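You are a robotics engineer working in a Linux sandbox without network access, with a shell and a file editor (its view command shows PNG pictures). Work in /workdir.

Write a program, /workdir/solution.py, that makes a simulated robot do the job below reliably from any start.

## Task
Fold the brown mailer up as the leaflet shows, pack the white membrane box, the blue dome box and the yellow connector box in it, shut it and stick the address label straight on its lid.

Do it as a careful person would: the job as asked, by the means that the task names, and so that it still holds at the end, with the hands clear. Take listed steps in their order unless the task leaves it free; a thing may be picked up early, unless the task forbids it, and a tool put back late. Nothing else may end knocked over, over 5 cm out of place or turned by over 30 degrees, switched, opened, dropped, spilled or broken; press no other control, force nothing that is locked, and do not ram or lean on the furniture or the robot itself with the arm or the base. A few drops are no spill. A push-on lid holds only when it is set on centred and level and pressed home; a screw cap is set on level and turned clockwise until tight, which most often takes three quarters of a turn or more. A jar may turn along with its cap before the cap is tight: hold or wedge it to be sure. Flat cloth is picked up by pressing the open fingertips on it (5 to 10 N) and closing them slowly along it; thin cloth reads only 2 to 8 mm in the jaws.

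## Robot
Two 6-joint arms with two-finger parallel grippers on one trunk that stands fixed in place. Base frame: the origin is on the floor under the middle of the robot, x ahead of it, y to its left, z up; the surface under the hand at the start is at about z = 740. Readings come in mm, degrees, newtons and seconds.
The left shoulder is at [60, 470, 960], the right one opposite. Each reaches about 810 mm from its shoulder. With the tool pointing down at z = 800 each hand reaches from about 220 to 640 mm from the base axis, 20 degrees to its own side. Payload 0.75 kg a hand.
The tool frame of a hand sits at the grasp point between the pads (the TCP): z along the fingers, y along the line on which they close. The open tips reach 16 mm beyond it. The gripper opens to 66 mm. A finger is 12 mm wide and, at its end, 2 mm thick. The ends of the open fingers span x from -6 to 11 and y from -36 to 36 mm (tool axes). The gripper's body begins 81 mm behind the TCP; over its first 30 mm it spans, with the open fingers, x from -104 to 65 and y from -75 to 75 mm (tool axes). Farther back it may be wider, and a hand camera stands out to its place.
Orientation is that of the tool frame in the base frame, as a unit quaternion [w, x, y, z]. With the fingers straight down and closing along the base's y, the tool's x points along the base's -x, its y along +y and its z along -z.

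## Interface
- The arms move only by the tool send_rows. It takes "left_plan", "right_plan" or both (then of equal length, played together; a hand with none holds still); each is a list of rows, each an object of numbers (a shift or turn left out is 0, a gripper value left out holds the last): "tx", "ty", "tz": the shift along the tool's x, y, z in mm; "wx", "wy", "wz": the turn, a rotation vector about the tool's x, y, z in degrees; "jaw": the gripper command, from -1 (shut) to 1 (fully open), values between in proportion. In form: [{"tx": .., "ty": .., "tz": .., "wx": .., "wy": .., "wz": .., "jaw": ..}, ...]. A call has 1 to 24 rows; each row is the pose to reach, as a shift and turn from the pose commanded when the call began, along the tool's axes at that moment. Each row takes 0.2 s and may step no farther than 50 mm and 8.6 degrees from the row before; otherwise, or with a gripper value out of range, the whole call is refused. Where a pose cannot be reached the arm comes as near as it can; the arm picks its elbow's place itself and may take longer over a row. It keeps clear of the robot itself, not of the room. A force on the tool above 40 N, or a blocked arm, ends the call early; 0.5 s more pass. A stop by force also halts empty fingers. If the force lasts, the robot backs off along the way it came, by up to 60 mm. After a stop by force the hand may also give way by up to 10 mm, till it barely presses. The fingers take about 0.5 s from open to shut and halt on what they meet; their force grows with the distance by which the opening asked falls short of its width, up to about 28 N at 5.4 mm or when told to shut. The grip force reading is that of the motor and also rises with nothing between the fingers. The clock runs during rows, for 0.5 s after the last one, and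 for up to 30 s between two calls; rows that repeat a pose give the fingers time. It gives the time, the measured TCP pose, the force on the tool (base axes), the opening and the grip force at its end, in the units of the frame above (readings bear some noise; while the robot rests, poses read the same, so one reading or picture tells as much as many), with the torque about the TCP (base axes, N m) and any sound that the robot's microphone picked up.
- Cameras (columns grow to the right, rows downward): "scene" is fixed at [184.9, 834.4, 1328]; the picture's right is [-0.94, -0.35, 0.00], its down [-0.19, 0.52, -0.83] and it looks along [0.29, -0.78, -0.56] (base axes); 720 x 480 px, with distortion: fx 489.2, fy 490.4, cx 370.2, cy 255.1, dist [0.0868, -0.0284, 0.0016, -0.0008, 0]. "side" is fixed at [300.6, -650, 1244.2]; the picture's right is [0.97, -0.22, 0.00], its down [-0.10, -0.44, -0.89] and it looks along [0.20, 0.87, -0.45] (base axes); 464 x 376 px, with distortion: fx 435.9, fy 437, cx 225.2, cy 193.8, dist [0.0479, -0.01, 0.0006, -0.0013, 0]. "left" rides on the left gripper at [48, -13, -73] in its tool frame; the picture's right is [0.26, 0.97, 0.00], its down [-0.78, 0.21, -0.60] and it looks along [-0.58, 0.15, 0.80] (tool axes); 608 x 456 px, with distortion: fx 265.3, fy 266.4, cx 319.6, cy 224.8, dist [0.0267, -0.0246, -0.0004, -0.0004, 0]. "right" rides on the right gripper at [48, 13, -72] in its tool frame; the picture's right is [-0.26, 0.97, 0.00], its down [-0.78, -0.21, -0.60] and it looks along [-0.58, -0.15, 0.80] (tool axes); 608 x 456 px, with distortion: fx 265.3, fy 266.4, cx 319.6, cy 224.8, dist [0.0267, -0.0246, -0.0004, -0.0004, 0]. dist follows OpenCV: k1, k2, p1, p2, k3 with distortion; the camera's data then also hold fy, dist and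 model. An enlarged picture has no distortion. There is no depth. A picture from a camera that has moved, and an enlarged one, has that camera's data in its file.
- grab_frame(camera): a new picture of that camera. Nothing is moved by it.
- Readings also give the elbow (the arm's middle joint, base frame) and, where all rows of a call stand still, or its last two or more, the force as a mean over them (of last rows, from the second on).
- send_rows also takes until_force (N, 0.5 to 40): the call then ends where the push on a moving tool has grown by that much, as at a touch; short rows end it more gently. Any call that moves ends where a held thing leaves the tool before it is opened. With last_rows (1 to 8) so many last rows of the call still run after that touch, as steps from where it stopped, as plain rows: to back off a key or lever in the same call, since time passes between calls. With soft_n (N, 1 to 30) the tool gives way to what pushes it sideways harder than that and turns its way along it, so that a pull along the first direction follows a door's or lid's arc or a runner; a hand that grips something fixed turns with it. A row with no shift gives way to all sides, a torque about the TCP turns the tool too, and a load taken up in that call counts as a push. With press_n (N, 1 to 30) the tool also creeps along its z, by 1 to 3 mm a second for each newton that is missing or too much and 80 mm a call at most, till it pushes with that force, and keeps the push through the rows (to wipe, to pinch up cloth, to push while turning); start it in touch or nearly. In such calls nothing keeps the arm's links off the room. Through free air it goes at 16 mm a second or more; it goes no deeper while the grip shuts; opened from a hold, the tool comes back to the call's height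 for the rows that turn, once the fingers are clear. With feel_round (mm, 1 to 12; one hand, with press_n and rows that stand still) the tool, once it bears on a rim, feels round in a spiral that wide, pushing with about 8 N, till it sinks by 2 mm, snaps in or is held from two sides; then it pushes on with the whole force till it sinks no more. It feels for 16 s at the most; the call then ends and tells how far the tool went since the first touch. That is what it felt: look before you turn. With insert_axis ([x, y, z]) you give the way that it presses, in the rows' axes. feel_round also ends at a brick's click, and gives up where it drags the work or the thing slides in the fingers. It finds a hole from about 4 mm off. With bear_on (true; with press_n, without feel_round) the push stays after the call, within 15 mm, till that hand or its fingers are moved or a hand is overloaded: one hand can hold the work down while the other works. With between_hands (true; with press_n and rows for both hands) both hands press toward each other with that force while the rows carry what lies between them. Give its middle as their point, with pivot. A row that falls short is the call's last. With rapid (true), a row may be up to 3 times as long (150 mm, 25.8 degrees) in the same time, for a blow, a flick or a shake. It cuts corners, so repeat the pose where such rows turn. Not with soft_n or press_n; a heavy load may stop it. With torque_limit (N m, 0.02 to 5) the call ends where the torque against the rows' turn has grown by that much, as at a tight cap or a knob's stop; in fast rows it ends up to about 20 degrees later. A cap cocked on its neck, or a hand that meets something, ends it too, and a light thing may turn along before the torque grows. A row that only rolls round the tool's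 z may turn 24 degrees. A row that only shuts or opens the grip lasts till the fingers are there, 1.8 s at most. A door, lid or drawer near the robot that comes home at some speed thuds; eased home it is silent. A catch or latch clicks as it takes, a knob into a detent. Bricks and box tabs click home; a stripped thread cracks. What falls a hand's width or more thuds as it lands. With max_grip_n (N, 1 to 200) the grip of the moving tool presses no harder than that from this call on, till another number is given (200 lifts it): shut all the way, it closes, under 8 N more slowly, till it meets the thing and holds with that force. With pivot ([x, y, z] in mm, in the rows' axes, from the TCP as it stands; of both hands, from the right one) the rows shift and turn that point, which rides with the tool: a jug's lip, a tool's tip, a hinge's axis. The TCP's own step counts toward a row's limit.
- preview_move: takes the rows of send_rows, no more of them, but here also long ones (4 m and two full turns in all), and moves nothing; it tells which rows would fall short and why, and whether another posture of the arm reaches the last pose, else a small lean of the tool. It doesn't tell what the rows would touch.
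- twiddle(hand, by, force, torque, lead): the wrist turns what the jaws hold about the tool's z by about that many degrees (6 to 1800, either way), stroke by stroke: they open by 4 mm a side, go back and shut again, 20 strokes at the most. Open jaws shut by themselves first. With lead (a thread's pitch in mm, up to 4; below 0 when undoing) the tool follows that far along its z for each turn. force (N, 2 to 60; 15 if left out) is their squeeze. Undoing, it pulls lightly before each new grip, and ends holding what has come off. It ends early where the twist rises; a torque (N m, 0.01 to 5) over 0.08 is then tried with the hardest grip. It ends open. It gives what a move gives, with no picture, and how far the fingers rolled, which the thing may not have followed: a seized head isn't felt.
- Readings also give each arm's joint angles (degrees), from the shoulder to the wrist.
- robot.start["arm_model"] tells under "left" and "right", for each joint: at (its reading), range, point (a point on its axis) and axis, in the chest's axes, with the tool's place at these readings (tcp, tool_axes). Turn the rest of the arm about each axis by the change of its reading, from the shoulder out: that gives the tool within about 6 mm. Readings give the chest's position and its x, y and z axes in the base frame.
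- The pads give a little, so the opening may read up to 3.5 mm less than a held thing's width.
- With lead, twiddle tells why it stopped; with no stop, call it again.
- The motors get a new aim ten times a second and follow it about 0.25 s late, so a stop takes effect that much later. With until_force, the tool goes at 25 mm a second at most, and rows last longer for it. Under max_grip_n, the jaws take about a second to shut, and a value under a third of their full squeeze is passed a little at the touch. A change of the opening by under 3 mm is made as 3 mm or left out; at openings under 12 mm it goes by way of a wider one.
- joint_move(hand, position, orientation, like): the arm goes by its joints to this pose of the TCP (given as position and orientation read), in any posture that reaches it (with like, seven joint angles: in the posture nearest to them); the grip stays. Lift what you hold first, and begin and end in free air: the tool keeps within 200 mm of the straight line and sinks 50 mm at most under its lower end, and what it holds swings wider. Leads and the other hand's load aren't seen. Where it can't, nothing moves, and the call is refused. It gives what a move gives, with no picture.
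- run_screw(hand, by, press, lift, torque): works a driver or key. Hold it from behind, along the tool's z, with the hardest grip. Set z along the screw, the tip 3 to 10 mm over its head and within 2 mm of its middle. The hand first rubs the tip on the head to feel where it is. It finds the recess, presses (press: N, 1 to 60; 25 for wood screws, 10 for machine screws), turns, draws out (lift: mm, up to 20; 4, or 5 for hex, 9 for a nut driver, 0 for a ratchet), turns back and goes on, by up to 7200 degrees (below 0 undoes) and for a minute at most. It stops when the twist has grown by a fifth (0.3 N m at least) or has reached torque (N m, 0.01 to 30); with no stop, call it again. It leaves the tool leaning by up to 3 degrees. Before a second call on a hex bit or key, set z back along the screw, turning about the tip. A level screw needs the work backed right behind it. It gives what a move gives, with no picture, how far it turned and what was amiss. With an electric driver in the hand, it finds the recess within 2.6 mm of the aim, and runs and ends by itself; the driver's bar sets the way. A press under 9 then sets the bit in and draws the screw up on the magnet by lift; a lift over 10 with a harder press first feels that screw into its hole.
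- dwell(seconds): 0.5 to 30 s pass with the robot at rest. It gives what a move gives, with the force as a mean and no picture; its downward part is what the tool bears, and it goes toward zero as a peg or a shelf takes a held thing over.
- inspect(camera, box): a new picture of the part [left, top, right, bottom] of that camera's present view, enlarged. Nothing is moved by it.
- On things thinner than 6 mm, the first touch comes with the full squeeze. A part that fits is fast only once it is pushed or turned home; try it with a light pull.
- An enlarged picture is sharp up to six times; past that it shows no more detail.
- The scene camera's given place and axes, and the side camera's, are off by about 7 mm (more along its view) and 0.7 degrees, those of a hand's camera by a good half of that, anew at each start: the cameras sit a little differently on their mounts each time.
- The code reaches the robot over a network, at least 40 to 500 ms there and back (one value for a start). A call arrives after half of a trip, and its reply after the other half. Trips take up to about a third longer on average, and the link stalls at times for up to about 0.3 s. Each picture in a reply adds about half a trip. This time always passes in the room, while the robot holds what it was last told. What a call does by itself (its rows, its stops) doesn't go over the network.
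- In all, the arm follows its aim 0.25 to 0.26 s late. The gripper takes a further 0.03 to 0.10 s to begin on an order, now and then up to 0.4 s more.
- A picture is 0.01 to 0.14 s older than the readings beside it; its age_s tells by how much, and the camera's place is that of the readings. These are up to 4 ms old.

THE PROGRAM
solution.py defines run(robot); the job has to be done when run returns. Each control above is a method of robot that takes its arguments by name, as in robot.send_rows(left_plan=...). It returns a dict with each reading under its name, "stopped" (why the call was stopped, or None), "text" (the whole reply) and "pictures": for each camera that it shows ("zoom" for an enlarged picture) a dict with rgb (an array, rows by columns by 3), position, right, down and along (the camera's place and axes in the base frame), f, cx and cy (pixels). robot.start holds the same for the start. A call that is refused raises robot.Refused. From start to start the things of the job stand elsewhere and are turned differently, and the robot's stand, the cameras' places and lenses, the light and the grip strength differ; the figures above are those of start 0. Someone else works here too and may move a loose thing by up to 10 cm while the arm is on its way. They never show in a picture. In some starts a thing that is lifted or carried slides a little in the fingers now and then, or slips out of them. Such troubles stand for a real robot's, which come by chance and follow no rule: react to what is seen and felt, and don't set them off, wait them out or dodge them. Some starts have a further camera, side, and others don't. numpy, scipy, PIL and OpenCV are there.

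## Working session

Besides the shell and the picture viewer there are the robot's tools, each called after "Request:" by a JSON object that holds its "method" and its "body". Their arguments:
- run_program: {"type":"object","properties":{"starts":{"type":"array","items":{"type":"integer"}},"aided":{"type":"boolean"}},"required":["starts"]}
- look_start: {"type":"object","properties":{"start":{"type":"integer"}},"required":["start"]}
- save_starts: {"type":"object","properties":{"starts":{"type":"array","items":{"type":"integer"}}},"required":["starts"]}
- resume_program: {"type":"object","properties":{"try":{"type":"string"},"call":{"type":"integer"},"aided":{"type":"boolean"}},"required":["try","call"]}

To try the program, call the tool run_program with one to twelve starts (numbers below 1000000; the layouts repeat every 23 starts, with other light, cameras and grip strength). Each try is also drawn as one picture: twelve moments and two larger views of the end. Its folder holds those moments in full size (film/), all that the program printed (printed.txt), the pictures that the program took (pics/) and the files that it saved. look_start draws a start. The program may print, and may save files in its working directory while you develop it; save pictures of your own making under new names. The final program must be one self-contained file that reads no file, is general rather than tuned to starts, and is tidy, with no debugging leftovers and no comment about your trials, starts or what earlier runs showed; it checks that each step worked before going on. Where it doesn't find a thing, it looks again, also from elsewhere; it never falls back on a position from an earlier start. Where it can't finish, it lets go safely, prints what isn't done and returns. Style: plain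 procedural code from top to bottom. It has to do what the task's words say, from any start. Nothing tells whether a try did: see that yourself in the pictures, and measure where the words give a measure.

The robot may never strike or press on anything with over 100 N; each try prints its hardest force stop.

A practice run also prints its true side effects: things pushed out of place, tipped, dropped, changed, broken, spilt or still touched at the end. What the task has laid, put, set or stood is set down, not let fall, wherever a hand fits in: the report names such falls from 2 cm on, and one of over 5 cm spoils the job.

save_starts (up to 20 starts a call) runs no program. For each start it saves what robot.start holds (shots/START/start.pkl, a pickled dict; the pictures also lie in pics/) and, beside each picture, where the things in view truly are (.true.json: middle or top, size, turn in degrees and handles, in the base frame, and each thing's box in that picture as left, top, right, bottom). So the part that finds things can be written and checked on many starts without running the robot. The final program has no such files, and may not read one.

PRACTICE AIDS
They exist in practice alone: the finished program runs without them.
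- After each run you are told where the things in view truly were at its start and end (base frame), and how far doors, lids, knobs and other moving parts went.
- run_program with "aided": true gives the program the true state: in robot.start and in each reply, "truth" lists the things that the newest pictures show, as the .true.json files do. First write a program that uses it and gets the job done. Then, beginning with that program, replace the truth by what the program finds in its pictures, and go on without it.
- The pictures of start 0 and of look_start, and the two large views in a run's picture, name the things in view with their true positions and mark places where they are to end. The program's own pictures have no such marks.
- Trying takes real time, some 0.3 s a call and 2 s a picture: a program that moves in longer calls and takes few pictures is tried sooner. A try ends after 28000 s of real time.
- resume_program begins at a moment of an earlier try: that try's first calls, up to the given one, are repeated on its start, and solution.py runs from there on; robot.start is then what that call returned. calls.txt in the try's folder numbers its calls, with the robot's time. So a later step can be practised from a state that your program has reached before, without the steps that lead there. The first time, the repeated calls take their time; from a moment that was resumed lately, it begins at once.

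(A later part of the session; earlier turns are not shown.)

Request:
{"method": "run_program", "body": {"starts": [23,28,29,31,35,37,39,41,42,43,44,45], "aided": true}}

```text
start 23: the program ran to its end; ended at 867 s after 645 calls; force stops 0; side effects: none; picture: runs/110_start23/film.png
truly, at the start (base frame, mm): brown mailer middle [393.0, 148.0, 741.0], turned -76.0 degrees; white membrane box middle [458.0, 446.0, 748.0], turned -32.0 degrees; brown mailer inside top [397.0, 149.0, 743.0], turned -76.0 degrees; blue dome box middle [581.0, 359.0, 748.0], turned 99.0 degrees; yellow connector box middle [654.0, 327.0, 748.0], turned 177.0 degrees; address label middle [510.0, -199.0, 815.0], turned -97.0 degrees; brown mailer right front ear middle [350.0, 23.0, 741.0], turned to -0.0 degrees (shut 90.0, open 0.0); brown mailer right wall top middle [428.0, 6.0, 741.0], turned to 0.0 degrees (shut 90.0, open 0.0); brown mailer right outer wall middle [421.0, 33.0, 741.0], turned to -0.0 degrees (shut 90.0, open 0.0); brown mailer right inner wall middle [435.0, -20.0, 741.0], turned to 0.0 degrees (shut 90.0, open 0.0); brown mailer front wall middle [323.0, 130.0, 741.0], turned to 0.0 degrees (shut 90.0, open 0.0); brown mailer right back ear middle [489.0, 57.0, 741.0], turned to 0.0 degrees (shut 90.0, open 0.0); brown mailer left inner wall middle [352.0, 316.0, 741.0], turned to 0.0 degrees (shut 90.0, open 0.0); brown mailer left wall top middle [358.0, 289.0, 741.0], turned to 0.0 degrees (shut 90.0, open 0.0); brown mailer back wall middle [464.0, 165.0, 741.0], turned to -0.0 degrees (shut 90.0, open 0.0); brown mailer left outer wall middle [365.0, 262.0, 741.0], turned to -0.0 degrees (shut 90.0, open 0.0)
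truly, at the end (base frame, mm): brown mailer middle [363.0, 110.0, 741.0], turned -91.0 degrees; white membrane box middle [365.0, 110.0, 767.0], turned -91.0 degrees; brown mailer inside top [367.0, 110.0, 743.0], turned -91.0 degrees; blue dome box middle [366.0, 136.0, 751.0], turned -1.0 degrees; yellow connector box middle [365.0, 84.0, 751.0], turned -1.0 degrees; address label middle [364.0, 87.0, 790.0], turned -91.0 degrees; brown mailer right wall top middle [361.0, 20.0, 791.0], turned to 88.3 degrees (shut 90.0, open 0.0); brown mailer right front ear middle [333.0, 21.0, 765.0], turned to 89.4 degrees (shut 90.0, open 0.0); brown mailer right outer wall middle [361.0, 17.0, 766.0], turned to 89.4 degrees (shut 90.0, open 0.0); brown mailer right inner wall middle [361.0, 24.0, 767.0], turned to 90.9 degrees (shut 90.0, open 0.0); brown mailer right lid wing middle [362.0, 29.0, 771.0], turned to 92.3 degrees (shut 90.0, open 0.0); brown mailer right back ear middle [389.0, 20.0, 764.0], turned to 89.4 degrees (shut 90.0, open 0.0); brown mailer left wall top middle [364.0, 200.0, 791.0], turned to 80.6 degrees (shut 90.0, open 0.0); brown mailer left outer wall middle [364.0, 204.0, 766.0], turned to 89.5 degrees (shut 90.0, open 0.0); brown mailer left inner wall middle [364.0, 197.0, 768.0], turned to 98.5 degrees (shut 90.0, open 0.0); brown mailer left front ear middle [336.0, 201.0, 765.0], turned to 89.4 degrees (shut 90.0, open 0.0)
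truly, parts that move: brown mailer right front ear turns from 90 (shut) to 0 (open) degrees: -0 at the start, -0 to 149.4 on the way, 89.4 at the end; brown mailer right wall top turns from 90 (shut) to 0 (open) degrees: 0 at the start, -5 to 98.9 on the way, 88.3 at the end; brown mailer right outer wall turns from 90 (shut) to 0 (open) degrees: -0 at the start, -8.8 to 90.8 on the way, 89.4 at the end; brown mailer right inner wall turns from 90 (shut) to 0 (open) degrees: 0 at the start, -39.1 to 109.8 on the way, 90.9 at the end; brown mailer front wall turns from 90 (shut) to 0 (open) degrees: 0 at the start, 0 to 89.6 on the way, 89.2 at the end; brown mailer right back ear turns from 90 (shut) to 0 (open) degrees: 0 at the start, -71.4 to 150.4 on the way, 89.4 at the end; brown mailer left inner wall turns from 90 (shut) to 0 (open) degrees: 0 at the start, 0 to 110.7 on the way, 98.5 at the end; brown mailer left wall top turns from 90 (shut) to 0 (open) degrees: 0 at the start, -2.5 to 93.4 on the way, 80.6 at the end

start 28: the program ran to its end; ended at 909 s after 658 calls; force stops 2, the hardest at 40 N; side effects: none; picture: runs/110_start28/film.png
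truly, at the start (base frame, mm): brown mailer middle [359.0, 18.0, 741.0], turned -29.0 degrees; white membrane box middle [436.0, 323.0, 748.0], turned -113.0 degrees; brown mailer inside top [360.0, 22.0, 743.0], turned -29.0 degrees; blue dome box middle [332.0, 265.0, 748.0], turned -175.0 degrees; yellow connector box middle [590.0, 255.0, 748.0], turned -39.0 degrees; address label middle [427.0, -260.0, 815.0], turned -81.0 degrees; brown mailer front wall middle [323.0, -45.0, 741.0], turned to 0.0 degrees (shut 90.0, open 0.0); brown mailer right front ear middle [421.0, -98.0, 741.0], turned to -0.0 degrees (shut 90.0, open 0.0); brown mailer right outer wall middle [462.0, -39.0, 741.0], turned to -0.0 degrees (shut 90.0, open 0.0); brown mailer back wall middle [394.0, 82.0, 741.0], turned to -0.0 degrees (shut 90.0, open 0.0); brown mailer left front ear middle [227.0, 9.0, 741.0], turned to -0.0 degrees (shut 90.0, open 0.0); brown mailer right wall top middle [486.0, -52.0, 741.0], turned to 0.0 degrees (shut 90.0, open 0.0); brown mailer left outer wall middle [255.0, 76.0, 741.0], turned to -0.0 degrees (shut 90.0, open 0.0); brown mailer right back ear middle [490.0, 27.0, 741.0], turned to 0.0 degrees (shut 90.0, open 0.0); brown mailer right inner wall middle [510.0, -66.0, 741.0], turned to 0.0 degrees (shut 90.0, open 0.0); brown mailer left wall top middle [231.0, 89.0, 741.0], turned to -0.0 degrees (shut 90.0, open 0.0)
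truly, at the end (base frame, mm): brown mailer middle [377.0, 112.0, 741.0], turned -90.0 degrees; white membrane box middle [380.0, 114.0, 767.0], turned -90.0 degrees; brown mailer inside top [381.0, 112.0, 743.0], turned -90.0 degrees; blue dome box middle [382.0, 139.0, 751.0], turned 0.0 degrees; yellow connector box middle [384.0, 87.0, 751.0], turned 179.0 degrees; address label middle [375.0, 88.0, 790.0], turned -89.0 degrees; brown mailer right wall top middle [377.0, 21.0, 791.0], turned to 86.1 degrees (shut 90.0, open 0.0); brown mailer right front ear middle [349.0, 21.0, 765.0], turned to 89.4 degrees (shut 90.0, open 0.0); brown mailer right outer wall middle [377.0, 18.0, 766.0], turned to 89.4 degrees (shut 90.0, open 0.0); brown mailer right inner wall middle [377.0, 25.0, 767.0], turned to 93.1 degrees (shut 90.0, open 0.0); brown mailer right lid wing middle [378.0, 30.0, 771.0], turned to 91.9 degrees (shut 90.0, open 0.0); brown mailer right back ear middle [404.0, 21.0, 764.0], turned to 89.4 degrees (shut 90.0, open 0.0); brown mailer left wall top middle [378.0, 202.0, 791.0], turned to 87.1 degrees (shut 90.0, open 0.0); brown mailer left outer wall middle [378.0, 205.0, 766.0], turned to 89.4 degrees (shut 90.0, open 0.0); brown mailer left inner wall middle [378.0, 198.0, 767.0], turned to 92.0 degrees (shut 90.0, open 0.0); brown mailer left back ear middle [405.0, 202.0, 764.0], turned to 89.4 degrees (shut 90.0, open 0.0)
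truly, parts that move: brown mailer front wall turns from 90 (shut) to 0 (open) degrees: 0 at the start, 0 to 89.8 on the way, 89.2 at the end; brown mailer right front ear turns from 90 (shut) to 0 (open) degrees: -0 at the start, -0 to 165.5 on the way, 89.4 at the end; brown mailer right outer wall turns from 90 (shut) to 0 (open) degrees: -0 at the start, -0.2 to 90.5 on the way, 89.4 at the end; brown mailer back wall turns from 90 (shut) to 0 (open) degrees: -0 at the start, -0.1 to 160 on the way, 91.3 at the end; brown mailer left front ear turns from 90 (shut) to 0 (open) degrees: -0 at the start, -0 to 154.4 on the way, 89.4 at the end; brown mailer right wall top turns from 90 (shut) to 0 (open) degrees: 0 at the start, -2.9 to 92.6 on the way, 86.1 at the end; brown mailer left outer wall turns from 90 (shut) to 0 (open) degrees: -0 at the start, -0.2 to 90.5 on the way, 89.4 at the end; brown mailer right back ear turns from 90 (shut) to 0 (open) degrees: 0 at the start, -70.4 to 165.3 on the way, 89.4 at the end

start 29: the program ran to its end; ended at 814 s after 649 calls; force stops 1, the hardest at 40 N; side effects: none; picture: runs/110_start29/film.png
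truly, at the start (base frame, mm): brown mailer middle [505.0, -50.0, 741.0], turned 130.0 degrees; white membrane box middle [348.0, 314.0, 748.0], turned 61.0 degrees; brown mailer inside top [502.0, -52.0, 743.0], turned 130.0 degrees; blue dome box middle [346.0, 199.0, 748.0], turned 46.0 degrees; yellow connector box middle [452.0, 206.0, 748.0], turned 11.0 degrees; address label middle [396.0, -384.0, 815.0], turned -73.0 degrees; brown mailer right lid wing middle [330.0, -66.0, 741.0], turned to 0.0 degrees (shut 90.0, open 0.0); brown mailer lid middle [394.0, -142.0, 741.0], turned to -0.0 degrees (shut 90.0, open 0.0); brown mailer tuck flap middle [341.0, -185.0, 741.0], turned to -0.0 degrees (shut 90.0, open 0.0); brown mailer right back ear middle [379.0, -10.0, 741.0], turned to 0.0 degrees (shut 90.0, open 0.0); brown mailer back wall middle [449.0, -96.0, 741.0], turned to -0.0 degrees (shut 90.0, open 0.0); brown mailer left lid wing middle [457.0, -219.0, 741.0], turned to 0.0 degrees (shut 90.0, open 0.0); brown mailer right outer wall middle [429.0, 41.0, 741.0], turned to -0.0 degrees (shut 90.0, open 0.0); brown mailer right wall top middle [412.0, 63.0, 741.0], turned to 0.0 degrees (shut 90.0, open 0.0); brown mailer left back ear middle [520.0, -180.0, 741.0], turned to 0.0 degrees (shut 90.0, open 0.0); brown mailer right inner wall middle [394.0, 83.0, 741.0], turned to 0.0 degrees (shut 90.0, open 0.0)
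truly, at the end (base frame, mm): brown mailer middle [363.0, 112.0, 741.0], turned -87.0 degrees; white membrane box middle [365.0, 116.0, 767.0], turned 92.0 degrees; brown mailer inside top [367.0, 113.0, 743.0], turned -87.0 degrees; blue dome box middle [366.0, 141.0, 751.0], turned 2.0 degrees; yellow connector box middle [366.0, 90.0, 751.0], turned -177.0 degrees; address label middle [363.0, 92.0, 790.0], turned -87.0 degrees; brown mailer left wall top middle [359.0, 202.0, 791.0], turned to 84.3 degrees (shut 90.0, open 0.0); label feeder middle [454.0, -366.0, 777.0], turned -73.0 degrees; brown mailer left outer wall middle [359.0, 206.0, 766.0], turned to 89.4 degrees (shut 90.0, open 0.0); brown mailer left lid wing middle [360.0, 194.0, 771.0], turned to 91.0 degrees (shut 90.0, open 0.0); brown mailer left inner wall middle [359.0, 199.0, 767.0], turned to 94.8 degrees (shut 90.0, open 0.0); brown mailer left front ear middle [331.0, 201.0, 765.0], turned to 89.4 degrees (shut 90.0, open 0.0); brown mailer left back ear middle [386.0, 204.0, 764.0], turned to 89.4 degrees (shut 90.0, open 0.0); brown mailer lid middle [364.0, 112.0, 788.0], turned to 91.5 degrees (shut 90.0, open 0.0); brown mailer front wall middle [315.0, 110.0, 766.0], turned to 89.2 degrees (shut 90.0, open 0.0); brown mailer tuck flap middle [318.0, 110.0, 765.0], turned to 87.9 degrees (shut 90.0, open 0.0)
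truly, parts that move: brown mailer right lid wing turns from 90 (shut) to 0 (open) degrees: 0 at the start, 0 to 172 on the way, 91 at the end; brown mailer lid turns from 90 (shut) to 0 (open) degrees: -0 at the start, -63.2 to 91.5 on the way, 91.5 at the end; brown mailer tuck flap turns from 90 (shut) to 0 (open) degrees: -0 at the start, -20.5 to 123.3 on the way, 87.9 at the end; brown mailer right back ear turns from 90 (shut) to 0 (open) degrees: 0 at the start, -65.6 to 163 on the way, 89.4 at the end; brown mailer back wall turns from 90 (shut) to 0 (open) degrees: -0 at the start, -0.3 to 158.8 on the way, 91.3 at the end; brown mailer left lid wing turns from 90 (shut) to 0 (open) degrees: 0 at the start, -0.1 to 172 on the way, 91 at the end; brown mailer right outer wall turns from 90 (shut) to 0 (open) degrees: -0 at the start, -0.2 to 90.5 on the way, 89.4 at the end; brown mailer right wall top turns from 90 (shut) to 0 (open) degrees: 0 at the start, -4.4 to 96.3 on the way, 92.2 at the end

start 31: the program ran to its end; ended at 852 s after 684 calls; force stops 2, the hardest at 40 N; side effects: none; picture: runs/110_start31/film.png
truly, at the start (base frame, mm): brown mailer middle [361.0, 104.0, 741.0], turned -113.0 degrees; white membrane box middle [523.0, 271.0, 748.0], turned 93.0 degrees; brown mailer inside top [364.0, 103.0, 743.0], turned -113.0 degrees; blue dome box middle [382.0, 392.0, 748.0], turned 98.0 degrees; yellow connector box middle [232.0, 252.0, 748.0], turned -128.0 degrees; address label middle [423.0, -205.0, 815.0], turned -67.0 degrees; brown mailer right outer wall middle [315.0, -4.0, 741.0], turned to -0.0 degrees (shut 90.0, open 0.0); brown mailer right front ear middle [252.0, 30.0, 741.0],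 turned to -0.0 degrees (shut 90.0, open 0.0); brown mailer right wall top middle [304.0, -30.0, 741.0], turned to 0.0 degrees (shut 90.0, open 0.0); brown mailer right inner wall middle [294.0, -55.0, 741.0], turned to 0.0 degrees (shut 90.0, open 0.0); brown mailer right back ear middle [384.0, -25.0, 741.0], turned to 0.0 degrees (shut 90.0, open 0.0); brown mailer front wall middle [293.0, 133.0, 741.0], turned to 0.0 degrees (shut 90.0, open 0.0); brown mailer back wall middle [428.0, 76.0, 741.0], turned to -0.0 degrees (shut 90.0, open 0.0); brown mailer right lid wing middle [456.0, -43.0, 741.0], turned to 0.0 degrees (shut 90.0, open 0.0); brown mailer lid middle [494.0, 49.0, 741.0], turned to -0.0 degrees (shut 90.0, open 0.0); brown mailer left front ear middle [337.0, 234.0, 741.0], turned to -0.0 degrees (shut 90.0, open 0.0)
truly, at the end (base frame, mm): brown mailer middle [360.0, 109.0, 741.0], turned -87.0 degrees; white membrane box middle [362.0, 111.0, 767.0], turned 92.0 degrees; brown mailer inside top [364.0, 109.0, 743.0], turned -87.0 degrees; blue dome box middle [360.0, 136.0, 751.0], turned 2.0 degrees; yellow connector box middle [363.0, 84.0, 751.0], turned 3.0 degrees; address label middle [421.0, -209.0, 815.0], turned -65.0 degrees; label feeder middle [476.0, -183.0, 777.0], turned -65.0 degrees; brown mailer left wall top middle [356.0, 199.0, 791.0], turned to 81.7 degrees (shut 90.0, open 0.0); brown mailer right wall top middle [364.0, 19.0, 791.0], turned to 78.4 degrees (shut 90.0, open 0.0); brown mailer right outer wall middle [364.0, 16.0, 766.0], turned to 89.5 degrees (shut 90.0, open 0.0); brown mailer right back ear middle [391.0, 20.0, 764.0], turned to 89.4 degrees (shut 90.0, open 0.0); brown mailer right inner wall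 middle [364.0, 23.0, 768.0], turned to 100.6 degrees (shut 90.0, open 0.0); brown mailer right front ear middle [336.0, 18.0, 765.0], turned to 89.4 degrees (shut 90.0, open 0.0); brown mailer right lid wing middle [364.0, 28.0, 771.0], turned to 90.8 degrees (shut 90.0, open 0.0); brown mailer left lid wing middle [357.0, 191.0, 771.0], turned to 91.5 degrees (shut 90.0, open 0.0); brown mailer left front ear middle [328.0, 198.0, 765.0], turned to 89.4 degrees (shut 90.0, open 0.0)
truly, parts that move: brown mailer right outer wall turns from 90 (shut) to 0 (open) degrees: -0 at the start, -7.7 to 90.5 on the way, 89.5 at the end; brown mailer right front ear turns from 90 (shut) to 0 (open) degrees: -0 at the start, -0 to 149.9 on the way, 89.4 at the end; brown mailer right wall top turns from 90 (shut) to 0 (open) degrees: 0 at the start, -7.3 to 92.9 on the way, 78.4 at the end; brown mailer right inner wall turns from 90 (shut) to 0 (open) degrees: 0 at the start, 0 to 110.4 on the way, 100.6 at the end; brown mailer right back ear turns from 90 (shut) to 0 (open) degrees: 0 at the start, -71 to 162.6 on the way, 89.4 at the end; brown mailer front wall turns from 90 (shut) to 0 (open) degrees: 0 at the start, 0 to 99.5 on the way, 89.1 at the end; brown mailer back wall turns from 90 (shut) to 0 (open) degrees: -0 at the start, -0.2 to 160.4 on the way, 91.4 at the end; brown mailer right lid wing turns from 90 (shut) to 0 (open) degrees: 0 at the start, -1.9 to 172 on the way, 90.8 at the end

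start 35: the program ran to its end; ended at 1043 s after 657 calls; force stops 2, the hardest at 40 N; side effects: none; picture: runs/110_start35/film.png
truly, at the start (base frame, mm): brown mailer middle [395.0, 18.0, 741.0], turned -88.0 degrees; white membrane box middle [310.0, 208.0, 748.0], turned -102.0 degrees; brown mailer inside top [399.0, 18.0, 743.0], turned -88.0 degrees; blue dome box middle [494.0, 276.0, 748.0], turned -14.0 degrees; yellow connector box middle [623.0, 177.0, 748.0], turned -95.0 degrees; address label middle [299.0, -358.0, 815.0], turned -81.0 degrees; brown mailer left inner wall middle [388.0, 191.0, 741.0], turned to 0.0 degrees (shut 90.0, open 0.0); brown mailer left wall top middle [389.0, 164.0, 741.0], turned to 0.0 degrees (shut 90.0, open 0.0); brown mailer left outer wall middle [390.0, 136.0, 741.0], turned to -0.0 degrees (shut 90.0, open 0.0); brown mailer left front ear middle [319.0, 125.0, 741.0], turned to -0.0 degrees (shut 90.0, open 0.0); brown mailer right front ear middle [328.0, -96.0, 741.0], turned to -0.0 degrees (shut 90.0, open 0.0); brown mailer left back ear middle [462.0, 131.0, 741.0], turned to 0.0 degrees (shut 90.0, open 0.0); brown mailer front wall middle [322.0, 15.0, 741.0], turned to 0.0 degrees (shut 90.0, open 0.0); brown mailer right outer wall middle [400.0, -100.0, 741.0], turned to -0.0 degrees (shut 90.0, open 0.0); brown mailer right wall top middle [401.0, -128.0, 741.0], turned to 0.0 degrees (shut 90.0, open 0.0); brown mailer right inner wall middle [402.0, -155.0, 741.0], turned to 0.0 degrees (shut 90.0, open 0.0)
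truly, at the end (base frame, mm): brown mailer middle [365.0, 111.0, 741.0], turned -89.0 degrees; white membrane box middle [368.0, 111.0, 767.0], turned -90.0 degrees; brown mailer inside top [369.0, 111.0, 743.0], turned -89.0 degrees; blue dome box middle [367.0, 138.0, 751.0], turned -179.0 degrees; yellow connector box middle [367.0, 86.0, 751.0], turned 180.0 degrees; address label middle [363.0, 91.0, 790.0], turned -88.0 degrees; brown mailer right wall top middle [366.0, 21.0, 791.0], turned to 89.1 degrees (shut 90.0, open 0.0); brown mailer right front ear middle [338.0, 21.0, 765.0], turned to 89.4 degrees (shut 90.0, open 0.0); brown mailer right outer wall middle [366.0, 18.0, 766.0], turned to 89.4 degrees (shut 90.0, open 0.0); brown mailer right lid wing middle [367.0, 30.0, 771.0], turned to 92.0 degrees (shut 90.0, open 0.0); brown mailer right inner wall middle [366.0, 25.0, 767.0], turned to 90.1 degrees (shut 90.0, open 0.0); brown mailer right back ear middle [393.0, 21.0, 764.0], turned to 89.4 degrees (shut 90.0, open 0.0); brown mailer left wall top middle [364.0, 201.0, 791.0], turned to 84.6 degrees (shut 90.0, open 0.0); brown mailer left outer wall middle [364.0, 205.0, 766.0], turned to 89.4 degrees (shut 90.0, open 0.0); brown mailer left inner wall middle [364.0, 198.0, 767.0], turned to 94.5 degrees (shut 90.0, open 0.0); brown mailer left front ear middle [336.0, 201.0, 765.0], turned to 89.4 degrees (shut 90.0, open 0.0)
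truly, parts that move: brown mailer left inner wall turns from 90 (shut) to 0 (open) degrees: 0 at the start, 0 to 108.2 on the way, 94.5 at the end; brown mailer left wall top turns from 90 (shut) to 0 (open) degrees: 0 at the start, -2.7 to 94.7 on the way, 84.6 at the end; brown mailer left outer wall turns from 90 (shut) to 0 (open) degrees: -0 at the start, -0.2 to 90.5 on the way, 89.4 at the end; brown mailer left front ear turns from 90 (shut) to 0 (open) degrees: -0 at the start, -0 to 156.4 on the way, 89.4 at the end; brown mailer right front ear turns from 90 (shut) to 0 (open) degrees: -0 at the start, -0 to 160.8 on the way, 89.4 at the end; brown mailer left back ear turns from 90 (shut) to 0 (open) degrees: 0 at the start, -48 to 161.9 on the way, 89.4 at the end; brown mailer front wall turns from 90 (shut) to 0 (open) degrees: 0 at the start, 0 to 89.9 on the way, 89.3 at the end; brown mailer right outer wall turns from 90 (shut) to 0 (open) degrees: -0 at the start, -0.2 to 90.6 on the way, 89.4 at the end

start 37: the program ran to its end; ended at 907 s after 690 calls; force stops 4, the hardest at 48 N; side effects: none; picture: runs/110_start37/film.png
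truly, at the start (base frame, mm): brown mailer middle [382.0, 21.0, 741.0], turned -98.0 degrees; white membrane box middle [571.0, 288.0, 748.0], turned 22.0 degrees; brown mailer inside top [386.0, 20.0, 743.0], turned -98.0 degrees; blue dome box middle [337.0, 240.0, 748.0], turned 162.0 degrees; yellow connector box middle [430.0, 267.0, 748.0], turned 77.0 degrees; address label middle [390.0, -335.0, 815.0], turned -106.0 degrees; brown mailer right outer wall middle [367.0, -96.0, 741.0], turned to -0.0 degrees (shut 90.0, open 0.0); brown mailer right front ear middle [297.0, -79.0, 741.0], turned to -0.0 degrees (shut 90.0, open 0.0); brown mailer right wall top middle [363.0, -124.0, 741.0], turned to 0.0 degrees (shut 90.0, open 0.0); brown mailer left inner wall middle [406.0, 192.0, 741.0], turned to 0.0 degrees (shut 90.0, open 0.0); brown mailer left wall top middle [402.0, 165.0, 741.0], turned to 0.0 degrees (shut 90.0, open 0.0); brown mailer right inner wall middle [359.0, -151.0, 741.0], turned to 0.0 degrees (shut 90.0, open 0.0); brown mailer right back ear middle [438.0, -98.0, 741.0], turned to 0.0 degrees (shut 90.0, open 0.0); brown mailer left front ear middle [326.0, 140.0, 741.0], turned to -0.0 degrees (shut 90.0, open 0.0); brown mailer left outer wall middle [398.0, 138.0, 741.0], turned to -0.0 degrees (shut 90.0, open 0.0); brown mailer front wall middle [310.0, 31.0, 741.0], turned to 0.0 degrees (shut 90.0, open 0.0)
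truly, at the end (base frame, mm): brown mailer middle [371.0, 113.0, 741.0], turned -89.0 degrees; white membrane box middle [374.0, 117.0, 767.0], turned -89.0 degrees; brown mailer inside top [375.0, 113.0, 743.0], turned -89.0 degrees; blue dome box middle [376.0, 140.0, 751.0], turned 1.0 degrees; yellow connector box middle [378.0, 88.0, 751.0], turned 2.0 degrees; address label middle [371.0, 92.0, 790.0], turned -88.0 degrees; brown mailer right wall top middle [373.0, 23.0, 790.0], turned to 91.9 degrees (shut 90.0, open 0.0); brown mailer right front ear middle [345.0, 23.0, 765.0], turned to 89.4 degrees (shut 90.0, open 0.0); brown mailer right outer wall middle [373.0, 20.0, 766.0], turned to 89.4 degrees (shut 90.0, open 0.0); brown mailer right lid wing middle [373.0, 32.0, 771.0], turned to 91.2 degrees (shut 90.0, open 0.0); brown mailer right inner wall middle [373.0, 27.0, 767.0], turned to 87.3 degrees (shut 90.0, open 0.0); brown mailer right back ear middle [400.0, 24.0, 764.0], turned to 89.4 degrees (shut 90.0, open 0.0); brown mailer left wall top middle [370.0, 204.0, 790.0], turned to 92.4 degrees (shut 90.0, open 0.0); brown mailer left outer wall middle [369.0, 207.0, 766.0], turned to 89.4 degrees (shut 90.0, open 0.0); brown mailer left front ear middle [341.0, 203.0, 765.0], turned to 89.4 degrees (shut 90.0, open 0.0); brown mailer left inner wall middle [370.0, 200.0, 767.0], turned to 86.7 degrees (shut 90.0, open 0.0)
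truly, parts that move: brown mailer right outer wall turns from 90 (shut) to 0 (open) degrees: -0 at the start, -3.6 to 91.1 on the way, 89.4 at the end; brown mailer right front ear turns from 90 (shut) to 0 (open) degrees: -0 at the start, -0 to 159.8 on the way, 89.4 at the end; brown mailer right wall top turns from 90 (shut) to 0 (open) degrees: 0 at the start, -2.9 to 98.7 on the way, 91.9 at the end; brown mailer left inner wall turns from 90 (shut) to 0 (open) degrees: 0 at the start, 0 to 109.8 on the way, 86.7 at the end; brown mailer left wall top turns from 90 (shut) to 0 (open) degrees: 0 at the start, -4.2 to 98.2 on the way, 92.4 at the end; brown mailer right inner wall turns from 90 (shut) to 0 (open) degrees: 0 at the start, -45.9 to 107.8 on the way, 87.3 at the end; brown mailer right back ear turns from 90 (shut) to 0 (open) degrees: 0 at the start, -69.9 to 156.9 on the way, 89.4 at the end; brown mailer left front ear turns from 90 (shut) to 0 (open) degrees: -0 at the start, -0 to 155.1 on the way, 89.4 at the end

start 39: the program ran to its end; ended at 1129 s after 869 calls; force stops 2, the hardest at 40 N; side effects: pk box right side is still touched; pk box right inner is still touched; pk box front is still touched; picture: runs/110_start39/film.png
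truly, at the start (base frame, mm): brown mailer middle [459.0, 50.0, 741.0], turned 101.0 degrees; white membrane box middle [535.0, 269.0, 748.0], turned 148.0 degrees; brown mailer inside top [455.0, 49.0, 743.0], turned 101.0 degrees; blue dome box middle [443.0, 331.0, 748.0], turned 90.0 degrees; yellow connector box middle [342.0, 227.0, 748.0], turned -81.0 degrees; address label middle [404.0, -292.0, 815.0], turned -110.0 degrees; brown mailer right inner wall middle [425.0, 219.0, 741.0], turned to 0.0 degrees (shut 90.0, open 0.0); brown mailer right wall top middle [431.0, 193.0, 741.0], turned to 0.0 degrees (shut 90.0, open 0.0); brown mailer left lid wing middle [335.0, -76.0, 741.0], turned to 0.0 degrees (shut 90.0, open 0.0); brown mailer right outer wall middle [436.0, 165.0, 741.0], turned to -0.0 degrees (shut 90.0, open 0.0); brown mailer tuck flap middle [250.0, 9.0, 741.0], turned to -0.0 degrees (shut 90.0, open 0.0); brown mailer right front ear middle [508.0, 172.0, 741.0], turned to -0.0 degrees (shut 90.0, open 0.0); eight keycap middle [424.0, 556.0, 753.0], turned -90.0 degrees; delete keycap middle [460.0, 556.0, 753.0], turned -90.0 degrees; brown mailer lid middle [317.0, 22.0, 741.0], turned to -0.0 degrees (shut 90.0, open 0.0); brown mailer right back ear middle [367.0, 144.0, 741.0], turned to 0.0 degrees (shut 90.0, open 0.0)
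truly, at the end (base frame, mm): brown mailer middle [360.0, 111.0, 742.0], turned -89.0 degrees; white membrane box middle [477.0, 442.0, 748.0], turned -179.0 degrees; brown mailer inside top [364.0, 111.0, 743.0], turned -89.0 degrees; blue dome box middle [585.0, 459.0, 748.0], turned -179.0 degrees; yellow connector box middle [589.0, 401.0, 748.0], turned 2.0 degrees; address label middle [404.0, -292.0, 815.0], turned -110.0 degrees; brown mailer right front ear middle [334.0, 20.0, 765.0], turned to 89.4 degrees (shut 90.0, open 0.0); brown mailer right wall top middle [362.0, 21.0, 791.0], turned to 82.9 degrees (shut 90.0, open 0.0); brown mailer right inner wall middle [362.0, 24.0, 768.0], turned to 97.6 degrees (shut 90.0, open 0.0); brown mailer right outer wall middle [362.0, 17.0, 766.0], turned to 89.7 degrees (shut 90.0, open 0.0); brown mailer right back ear middle [389.0, 21.0, 765.0], turned to 89.4 degrees (shut 90.0, open 0.0); brown mailer right lid wing middle [394.0, 29.0, 839.0], turned to 89.6 degrees (shut 90.0, open 0.0); brown mailer front wall middle [311.0, 110.0, 766.0], turned to 89.4 degrees (shut 90.0, open 0.0); brown mailer back wall middle [408.0, 112.0, 766.0], turned to 89.8 degrees (shut 90.0, open 0.0); brown mailer lid middle [410.0, 112.0, 838.0], turned to -1.5 degrees (shut 90.0, open 0.0); brown mailer tuck flap middle [410.0, 111.0, 905.0], turned to 4.3 degrees (shut 90.0, open 0.0)
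truly, parts that move: brown mailer right inner wall turns from 90 (shut) to 0 (open) degrees: 0 at the start, -0.1 to 109.4 on the way, 97.6 at the end; brown mailer right wall top turns from 90 (shut) to 0 (open) degrees: 0 at the start, -2.9 to 89.1 on the way, 82.9 at the end; brown mailer left lid wing turns from 90 (shut) to 0 (open) degrees: 0 at the start, 0 to 172 on the way, 89.7 at the end; brown mailer right outer wall turns from 90 (shut) to 0 (open) degrees: -0 at the start, -0.2 to 90 on the way, 89.7 at the end; brown mailer tuck flap turns from 90 (shut) to 0 (open) degrees: -0 at the start, -19 to 94.2 on the way, 4.3 at the end; brown mailer right front ear turns from 90 (shut) to 0 (open) degrees: -0 at the start, -0 to 159.6 on the way, 89.4 at the end; brown mailer lid turns from 90 (shut) to 0 (open) degrees: -0 at the start, -3.5 to 25 on the way, -1.5 at the end; brown mailer right back ear turns from 90 (shut) to 0 (open) degrees: 0 at the start, -69.1 to 162.6 on the way, 89.4 at the end

start 41: the program ran to its end; ended at 948 s after 664 calls; force stops 2, the hardest at 40 N; side effects: none; picture: runs/110_start41/film.png
truly, at the start (base frame, mm): brown mailer middle [399.0, -23.0, 741.0], turned -111.0 degrees; white membrane box middle [474.0, 304.0, 748.0], turned 34.0 degrees; brown mailer inside top [402.0, -24.0, 743.0], turned -111.0 degrees; blue dome box middle [606.0, 303.0, 748.0], turned -61.0 degrees; yellow connector box middle [591.0, 102.0, 748.0], turned -124.0 degrees; address label middle [392.0, -356.0, 815.0], turned -75.0 degrees; brown mailer right outer wall middle [356.0, -133.0, 741.0], turned to -0.0 degrees (shut 90.0, open 0.0); brown mailer right wall top middle [347.0, -159.0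, 741.0], turned to 0.0 degrees (shut 90.0, open 0.0); brown mailer right front ear middle [292.0, -101.0, 741.0], turned to -0.0 degrees (shut 90.0, open 0.0); brown mailer right inner wall middle [337.0, -185.0, 741.0], turned to 0.0 degrees (shut 90.0, open 0.0); brown mailer right back ear middle [426.0, -152.0, 741.0], turned to 0.0 degrees (shut 90.0, open 0.0); brown mailer front wall middle [331.0, 3.0, 741.0], turned to 0.0 degrees (shut 90.0, open 0.0); brown mailer left front ear middle [371.0, 106.0, 741.0], turned to -0.0 degrees (shut 90.0, open 0.0); brown mailer left inner wall middle [460.0, 138.0, 741.0], turned to 0.0 degrees (shut 90.0, open 0.0); brown mailer back wall middle [467.0, -49.0, 741.0], turned to -0.0 degrees (shut 90.0, open 0.0); brown mailer left wall top middle [451.0, 113.0, 741.0], turned to 0.0 degrees (shut 90.0, open 0.0)
truly, at the end (base frame, mm): brown mailer middle [371.0, 119.0, 741.0], turned -88.0 degrees; white membrane box middle [374.0, 118.0, 767.0], turned -88.0 degrees; brown mailer inside top [375.0, 120.0, 743.0], turned -88.0 degrees; blue dome box middle [374.0, 145.0, 751.0], turned -178.0 degrees; yellow connector box middle [376.0, 91.0, 751.0], turned -178.0 degrees; address label middle [392.0, -356.0, 815.0], turned -75.0 degrees; brown mailer right wall top middle [374.0, 29.0, 791.0], turned to 83.0 degrees (shut 90.0, open 0.0); brown mailer right lid wing middle [374.0, 38.0, 771.0], turned to 91.6 degrees (shut 90.0, open 0.0); brown mailer lid middle [371.0, 119.0, 788.0], turned to 91.4 degrees (shut 90.0, open 0.0); brown mailer right inner wall middle [374.0, 33.0, 768.0], turned to 96.1 degrees (shut 90.0, open 0.0); brown mailer right front ear middle [346.0, 28.0, 765.0], turned to 89.4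 degrees (shut 90.0, open 0.0); brown mailer right outer wall middle [374.0, 26.0, 766.0], turned to 89.5 degrees (shut 90.0, open 0.0); brown mailer right back ear middle [401.0, 30.0, 764.0], turned to 89.4 degrees (shut 90.0, open 0.0); brown mailer tuck flap middle [325.0, 118.0, 765.0], turned to 88.1 degrees (shut 90.0, open 0.0); brown mailer front wall middle [322.0, 118.0, 766.0], turned to 89.1 degrees (shut 90.0, open 0.0); brown mailer left wall top middle [368.0, 210.0, 791.0], turned to 84.0 degrees (shut 90.0, open 0.0)
truly, parts that move: brown mailer right outer wall turns from 90 (shut) to 0 (open) degrees: -0 at the start, -0.5 to 90.9 on the way, 89.5 at the end; brown mailer right wall top turns from 90 (shut) to 0 (open) degrees: 0 at the start, -2.8 to 98.5 on the way, 83 at the end; brown mailer right front ear turns from 90 (shut) to 0 (open) degrees: -0 at the start, -0 to 153.4 on the way, 89.4 at the end; brown mailer right inner wall turns from 90 (shut) to 0 (open) degrees: 0 at the start, -45 to 108.4 on the way, 96.1 at the end; brown mailer right back ear turns from 90 (shut) to 0 (open) degrees: 0 at the start, -70.4 to 154.1 on the way, 89.4 at the end; brown mailer front wall turns from 90 (shut) to 0 (open) degrees: 0 at the start, 0 to 90 on the way, 89.1 at the end; brown mailer left front ear turns from 90 (shut) to 0 (open) degrees: -0 at the start, -0 to 155 on the way, 89.4 at the end; brown mailer left inner wall turns from 90 (shut) to 0 (open) degrees: 0 at the start, -0.1 to 109.9 on the way, 95.1 at the end

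start 42: the program ran to its end; ended at 924 s after 588 calls; force stops 0; side effects: pk box right inner is still touched; picture: runs/110_start42/film.png
truly, at the start (base frame, mm): brown mailer middle [349.0, -29.0, 741.0], turned -79.0 degrees; white membrane box middle [643.0, 263.0, 748.0], turned -22.0 degrees; brown mailer inside top [353.0, -28.0, 743.0], turned -79.0 degrees; blue dome box middle [531.0, 245.0, 748.0], turned -61.0 degrees; yellow connector box middle [395.0, 217.0, 748.0], turned 145.0 degrees; address label middle [434.0, -215.0, 815.0], turned -88.0 degrees; brown mailer front wall middle [278.0, -43.0, 741.0], turned to 0.0 degrees (shut 90.0, open 0.0); brown mailer right front ear middle [300.0, -152.0, 741.0], turned to -0.0 degrees (shut 90.0, open 0.0); brown mailer left front ear middle [258.0, 66.0, 741.0], turned to -0.0 degrees (shut 90.0, open 0.0); brown mailer right outer wall middle [372.0, -145.0, 741.0], turned to -0.0 degrees (shut 90.0, open 0.0); brown mailer back wall middle [421.0, -15.0, 741.0], turned to -0.0 degrees (shut 90.0, open 0.0); brown mailer left outer wall middle [327.0, 87.0, 741.0], turned to -0.0 degrees (shut 90.0, open 0.0); brown mailer left inner wall middle [316.0, 140.0, 741.0], turned to 0.0 degrees (shut 90.0, open 0.0); brown mailer right wall top middle [377.0, -172.0, 741.0], turned to 0.0 degrees (shut 90.0, open 0.0); brown mailer left wall top middle [321.0, 114.0, 741.0], turned to 0.0 degrees (shut 90.0, open 0.0); brown mailer right back ear middle [441.0, -124.0, 741.0], turned to 0.0 degrees (shut 90.0, open 0.0)
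truly, at the end (base frame, mm): brown mailer middle [366.0, 126.0, 741.0], turned -94.0 degrees; white membrane box middle [368.0, 112.0, 767.0], turned -94.0 degrees; brown mailer inside top [370.0, 126.0, 743.0], turned -94.0 degrees; blue dome box middle [368.0, 142.0, 751.0], turned 175.0 degrees; yellow connector box middle [370.0, 91.0, 751.0], turned -6.0 degrees; address label middle [434.0, -215.0, 815.0], turned -88.0 degrees; brown mailer right front ear middle [331.0, 35.0, 765.0], turned to 81.5 degrees (shut 90.0, open 0.0); brown mailer right inner wall middle [358.0, 11.0, 780.0], turned to 74.3 degrees (shut 90.0, open 0.0); brown mailer right wall top middle [356.0, -11.0, 768.0], turned to 55.5 degrees (shut 90.0, open 0.0); brown mailer right outer wall middle [358.0, 11.0, 753.0], turned to 27.5 degrees (shut 90.0, open 0.0); brown mailer right back ear middle [388.0, 33.0, 765.0], turned to 86.1 degrees (shut 90.0, open 0.0); brown mailer front wall middle [317.0, 129.0, 766.0], turned to 88.9 degrees (shut 90.0, open 0.0); brown mailer right lid wing middle [420.0, 40.0, 840.0], turned to 91.8 degrees (shut 90.0, open 0.0); brown mailer back wall middle [415.0, 123.0, 766.0], turned to 88.8 degrees (shut 90.0, open 0.0); brown mailer lid middle [440.0, 121.0, 830.0], turned to -31.2 degrees (shut 90.0, open 0.0); brown mailer left lid wing middle [431.0, 203.0, 840.0], turned to 92.1 degrees (shut 90.0, open 0.0)
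truly, parts that move: brown mailer front wall turns from 90 (shut) to 0 (open) degrees: 0 at the start, 0 to 89.6 on the way, 88.9 at the end; brown mailer right front ear turns from 90 (shut) to 0 (open) degrees: -0 at the start, -0 to 157.9 on the way, 81.5 at the end; brown mailer left front ear turns from 90 (shut) to 0 (open) degrees: -0 at the start, -0 to 155.5 on the way, 89.4 at the end; brown mailer right outer wall turns from 90 (shut) to 0 (open) degrees: -0 at the start, -0.5 to 90.5 on the way, 27.5 at the end; brown mailer back wall turns from 90 (shut) to 0 (open) degrees: -0 at the start, -0.2 to 159.7 on the way, 88.8 at the end; brown mailer left outer wall turns from 90 (shut) to 0 (open) degrees: -0 at the start, -0.2 to 90.5 on the way, 89.4 at the end; brown mailer left inner wall turns from 90 (shut) to 0 (open) degrees: 0 at the start, 0 to 109.4 on the way, 95.3 at the end; brown mailer right wall top turns from 90 (shut) to 0 (open) degrees: 0 at the start, -6 to 77.3 on the way, 55.5 at the end

start 43: the program ran to its end; ended at 845 s after 659 calls; force stops 2, the hardest at 40 N; side effects: none; picture: runs/110_start43/film.png
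truly, at the start (base frame, mm): brown mailer middle [457.0, 0.0, 741.0], turned 56.0 degrees; white membrane box middle [482.0, 308.0, 748.0], turned -120.0 degrees; brown mailer inside top [454.0, 2.0, 743.0], turned 56.0 degrees; blue dome box middle [343.0, 379.0, 748.0], turned -104.0 degrees; yellow connector box middle [640.0, 222.0, 748.0], turned -173.0 degrees; address label middle [359.0, -267.0, 815.0], turned -77.0 degrees; brown mailer left back ear middle [335.0, -51.0, 741.0], turned to 0.0 degrees (shut 90.0, open 0.0); brown mailer left outer wall middle [390.0, -98.0, 741.0], turned to -0.0 degrees (shut 90.0, open 0.0); brown mailer left wall top middle [374.0, -121.0, 741.0], turned to 0.0 degrees (shut 90.0, open 0.0); brown mailer left inner wall middle [359.0, -143.0, 741.0], turned to 0.0 degrees (shut 90.0, open 0.0); brown mailer left lid wing middle [281.0, 0.0, 741.0], turned to 0.0 degrees (shut 90.0, open 0.0); brown mailer back wall middle [397.0, 41.0, 741.0], turned to -0.0 degrees (shut 90.0, open 0.0); brown mailer left front ear middle [453.0, -132.0, 741.0], turned to -0.0 degrees (shut 90.0, open 0.0); brown mailer lid middle [338.0, 81.0, 741.0], turned to -0.0 degrees (shut 90.0, open 0.0); label feeder middle [418.0, -254.0, 777.0], turned -77.0 degrees; brown mailer front wall middle [517.0, -41.0, 741.0], turned to 0.0 degrees (shut 90.0, open 0.0)
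truly, at the end (base frame, mm): brown mailer middle [357.0, 165.0, 741.0], turned -88.0 degrees; white membrane box middle [358.0, 124.0, 767.0], turned -87.0 degrees; brown mailer inside top [361.0, 165.0, 743.0], turned -88.0 degrees; blue dome box middle [350.0, 126.0, 751.0], turned -171.0 degrees; yellow connector box middle [362.0, 89.0, 751.0], turned 3.0 degrees; address label middle [359.0, -267.0, 815.0], turned -77.0 degrees; brown mailer left lid wing middle [362.0, 247.0, 822.0], turned to 90.6 degrees (shut 90.0, open 0.0); brown mailer tuck flap middle [335.0, 164.0, 867.0], turned to 70.1 degrees (shut 90.0, open 0.0); brown mailer left wall top middle [354.0, 255.0, 791.0], turned to 82.7 degrees (shut 90.0, open 0.0); brown mailer lid middle [380.0, 166.0, 831.0], turned to 29.7 degrees (shut 90.0, open 0.0); brown mailer left outer wall middle [354.0, 259.0, 766.0], turned to 89.5 degrees (shut 90.0, open 0.0); brown mailer left inner wall middle [354.0, 251.0, 768.0], turned to 96.4 degrees (shut 90.0, open 0.0); brown mailer left front ear middle [325.0, 254.0, 765.0], turned to 89.4 degrees (shut 90.0, open 0.0); brown mailer left back ear middle [381.0, 256.0, 764.0], turned to 89.4 degrees (shut 90.0, open 0.0); label feeder middle [418.0, -254.0, 777.0], turned -77.0 degrees; brown mailer front wall middle [308.0, 163.0, 766.0], turned to 87.5 degrees (shut 90.0, open 0.0)
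truly, parts that move: brown mailer left back ear turns from 90 (shut) to 0 (open) degrees: 0 at the start, -36.4 to 163.7 on the way, 89.4 at the end; brown mailer left outer wall turns from 90 (shut) to 0 (open) degrees: -0 at the start, -0.4 to 90.5 on the way, 89.5 at the end; brown mailer left wall top turns from 90 (shut) to 0 (open) degrees: 0 at the start, -3.7 to 95.3 on the way, 82.7 at the end; brown mailer left inner wall turns from 90 (shut) to 0 (open) degrees: 0 at the start, -0.5 to 109.8 on the way, 96.4 at the end; brown mailer left lid wing turns from 90 (shut) to 0 (open) degrees: 0 at the start, -0.1 to 172 on the way, 90.6 at the end; brown mailer back wall turns from 90 (shut) to 0 (open) degrees: -0 at the start, -0.1 to 157.9 on the way, 91.6 at the end; brown mailer left front ear turns from 90 (shut) to 0 (open) degrees: -0 at the start, -0 to 155.2 on the way, 89.4 at the end; brown mailer lid turns from 90 (shut) to 0 (open) degrees: -0 at the start, -60.6 to 61.8 on the way, 29.7 at the end

start 44: the program ran to its end; ended at 928 s after 655 calls; force stops 1, the hardest at 40 N; side effects: none; picture: runs/110_start44/film.png
truly, at the start (base frame, mm): brown mailer middle [410.0, -32.0, 741.0], turned 33.0 degrees; white membrane box middle [438.0, 266.0, 748.0], turned 80.0 degrees; brown mailer inside top [408.0, -28.0, 743.0], turned 33.0 degrees; blue dome box middle [361.0, 384.0, 748.0], turned -18.0 degrees; yellow connector box middle [604.0, 254.0, 748.0], turned 141.0 degrees; address label middle [307.0, -271.0, 815.0], turned -107.0 degrees; brown mailer tuck flap middle [296.0, 147.0, 741.0], turned to -0.0 degrees (shut 90.0, open 0.0); brown mailer right lid wing middle [416.0, 144.0, 741.0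], turned to 0.0 degrees (shut 90.0, open 0.0); brown mailer left wall top middle [288.0, -110.0, 741.0], turned to -0.0 degrees (shut 90.0, open 0.0); brown mailer left outer wall middle [311.0, -95.0, 741.0], turned to -0.0 degrees (shut 90.0, open 0.0); brown mailer left inner wall middle [265.0, -125.0, 741.0], turned to 0.0 degrees (shut 90.0, open 0.0); brown mailer left back ear middle [279.0, -31.0, 741.0], turned to 0.0 degrees (shut 90.0, open 0.0); brown mailer lid middle [332.0, 90.0, 741.0], turned to -0.0 degrees (shut 90.0, open 0.0); brown mailer left front ear middle [356.0, -152.0, 741.0], turned to -0.0 degrees (shut 90.0, open 0.0); brown mailer left lid wing middle [248.0, 37.0, 741.0], turned to 0.0 degrees (shut 90.0, open 0.0); brown mailer right back ear middle [465.0, 88.0, 741.0], turned to 0.0 degrees (shut 90.0, open 0.0)
truly, at the end (base frame, mm): brown mailer middle [379.0, 107.0, 741.0], turned -92.0 degrees; white membrane box middle [383.0, 107.0, 767.0], turned 88.0 degrees; brown mailer inside top [383.0, 107.0, 743.0], turned -92.0 degrees; blue dome box middle [383.0, 131.0, 751.0], turned 178.0 degrees; yellow connector box middle [382.0, 81.0, 751.0], turned -2.0 degrees; address label middle [378.0, 85.0, 790.0], turned -91.0 degrees; brown mailer right wall top middle [375.0, 17.0, 791.0], turned to 84.7 degrees (shut 90.0, open 0.0); brown mailer right outer wall middle [375.0, 14.0, 766.0], turned to 89.4 degrees (shut 90.0, open 0.0); brown mailer right front ear middle [347.0, 18.0, 765.0], turned to 89.4 degrees (shut 90.0, open 0.0); brown mailer right inner wall middle [375.0, 21.0, 767.0], turned to 94.4 degrees (shut 90.0, open 0.0); brown mailer right lid wing middle [376.0, 26.0, 771.0], turned to 91.4 degrees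 (shut 90.0, open 0.0); brown mailer right back ear middle [403.0, 16.0, 764.0], turned to 89.4 degrees (shut 90.0, open 0.0); brown mailer left wall top middle [382.0, 197.0, 791.0], turned to 82.7 degrees (shut 90.0, open 0.0); brown mailer left outer wall middle [382.0, 201.0, 766.0], turned to 89.5 degrees (shut 90.0, open 0.0); brown mailer left inner wall middle [382.0, 193.0, 768.0], turned to 96.3 degrees (shut 90.0, open 0.0); brown mailer left back ear middle [409.0, 196.0, 764.0], turned to 89.4 degrees (shut 90.0, open 0.0)
truly, parts that move: brown mailer tuck flap turns from 90 (shut) to 0 (open) degrees: -0 at the start, -19.6 to 124.8 on the way, 88 at the end; brown mailer right lid wing turns from 90 (shut) to 0 (open) degrees: 0 at the start, 0 to 172 on the way, 91.4 at the end; brown mailer left wall top turns from 90 (shut) to 0 (open) degrees: -0 at the start, -3.5 to 93.7 on the way, 82.7 at the end; brown mailer left outer wall turns from 90 (shut) to 0 (open) degrees: -0 at the start, -0.2 to 90.6 on the way, 89.5 at the end; brown mailer left inner wall turns from 90 (shut) to 0 (open) degrees: 0 at the start, -0.2 to 108.9 on the way, 96.3 at the end; brown mailer left back ear turns from 90 (shut) to 0 (open) degrees: 0 at the start, -40.2 to 166.9 on the way, 89.4 at the end; brown mailer lid turns from 90 (shut) to 0 (open) degrees: -0 at the start, -60.9 to 91.5 on the way, 91.5 at the end; brown mailer left front ear turns from 90 (shut) to 0 (open) degrees: -0 at the start, -0 to 159.3 on the way, 89.4 at the end

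start 45: the program ran to its end; ended at 910 s after 658 calls; force stops 1, the hardest at 40 N; side effects: none; picture: runs/110_start45/film.png
truly, at the start (base frame, mm): brown mailer middle [410.0, 43.0, 741.0], turned -104.0 degrees; white membrane box middle [599.0, 172.0, 748.0], turned -39.0 degrees; brown mailer inside top [413.0, 43.0, 743.0], turned -104.0 degrees; blue dome box middle [551.0, 281.0, 748.0], turned 0.0 degrees; yellow connector box middle [419.0, 321.0, 748.0], turned -159.0 degrees; address label middle [585.0, -258.0, 815.0], turned -83.0 degrees; brown mailer left inner wall middle [450.0, 212.0, 741.0], turned to 0.0 degrees (shut 90.0, open 0.0); brown mailer left wall top middle [444.0, 185.0, 741.0], turned to 0.0 degrees (shut 90.0, open 0.0); brown mailer left front ear middle [366.0, 168.0, 741.0], turned to -0.0 degrees (shut 90.0, open 0.0); brown mailer left outer wall middle [437.0, 158.0, 741.0], turned to -0.0 degrees (shut 90.0, open 0.0); brown mailer right front ear middle [314.0, -47.0, 741.0], turned to -0.0 degrees (shut 90.0, open 0.0); brown mailer left back ear middle [505.0, 134.0, 741.0], turned to 0.0 degrees (shut 90.0, open 0.0); brown mailer right wall top middle [375.0, -98.0, 741.0], turned to 0.0 degrees (shut 90.0, open 0.0); brown mailer right inner wall middle [369.0, -125.0, 741.0], turned to 0.0 degrees (shut 90.0, open 0.0); brown mailer right outer wall middle [382.0, -71.0, 741.0], turned to -0.0 degrees (shut 90.0, open 0.0); eight keycap middle [474.0, 556.0, 753.0], turned -90.0 degrees
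truly, at the end (base frame, mm): brown mailer middle [367.0, 110.0, 741.0], turned -87.0 degrees; white membrane box middle [370.0, 114.0, 767.0], turned -88.0 degrees; brown mailer inside top [371.0, 110.0, 743.0], turned -87.0 degrees; blue dome box middle [372.0, 139.0, 751.0], turned -178.0 degrees; yellow connector box middle [374.0, 86.0, 751.0], turned 2.0 degrees; address label middle [369.0, 87.0, 791.0], turned -87.0 degrees; brown mailer right wall top middle [372.0, 20.0, 791.0], turned to 82.9 degrees (shut 90.0, open 0.0); brown mailer right front ear middle [344.0, 19.0, 765.0], turned to 89.4 degrees (shut 90.0, open 0.0); brown mailer right outer wall middle [372.0, 17.0, 766.0], turned to 89.5 degrees (shut 90.0, open 0.0); brown mailer right inner wall middle [371.0, 24.0, 768.0], turned to 96.2 degrees (shut 90.0, open 0.0); brown mailer right lid wing middle [372.0, 28.0, 771.0], turned to 89.3 degrees (shut 90.0, open 0.0); brown mailer right back ear middle [399.0, 22.0, 764.0], turned to 89.4 degrees (shut 90.0, open 0.0); brown mailer left wall top middle [362.0, 200.0, 791.0], turned to 88.5 degrees (shut 90.0, open 0.0); brown mailer left outer wall middle [362.0, 204.0, 766.0], turned to 89.4 degrees (shut 90.0, open 0.0); brown mailer left back ear middle [390.0, 202.0, 764.0], turned to 89.4 degrees (shut 90.0, open 0.0); brown mailer left inner wall middle [362.0, 196.0, 767.0], turned to 90.7 degrees (shut 90.0, open 0.0)
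truly, parts that move: brown mailer left inner wall turns from 90 (shut) to 0 (open) degrees: 0 at the start, -0.2 to 106 on the way, 90.7 at the end; brown mailer left wall top turns from 90 (shut) to 0 (open) degrees: 0 at the start, -2.5 to 89.9 on the way, 88.5 at the end; brown mailer left front ear turns from 90 (shut) to 0 (open) degrees: -0 at the start, -0 to 155.2 on the way, 89.4 at the end; brown mailer left outer wall turns from 90 (shut) to 0 (open) degrees: -0 at the start, -0.2 to 90.5 on the way, 89.4 at the end; brown mailer right front ear turns from 90 (shut) to 0 (open) degrees: -0 at the start, -0 to 163.8 on the way, 89.4 at the end; brown mailer left back ear turns from 90 (shut) to 0 (open) degrees: 0 at the start, -42.4 to 162.2 on the way, 89.4 at the end; brown mailer right wall top turns from 90 (shut) to 0 (open) degrees: 0 at the start, -2.3 to 88.6 on the way, 82.9 at the end; brown mailer right inner wall turns from 90 (shut) to 0 (open) degrees: 0 at the start, 0 to 109.4 on the way, 96.2 at the end
```

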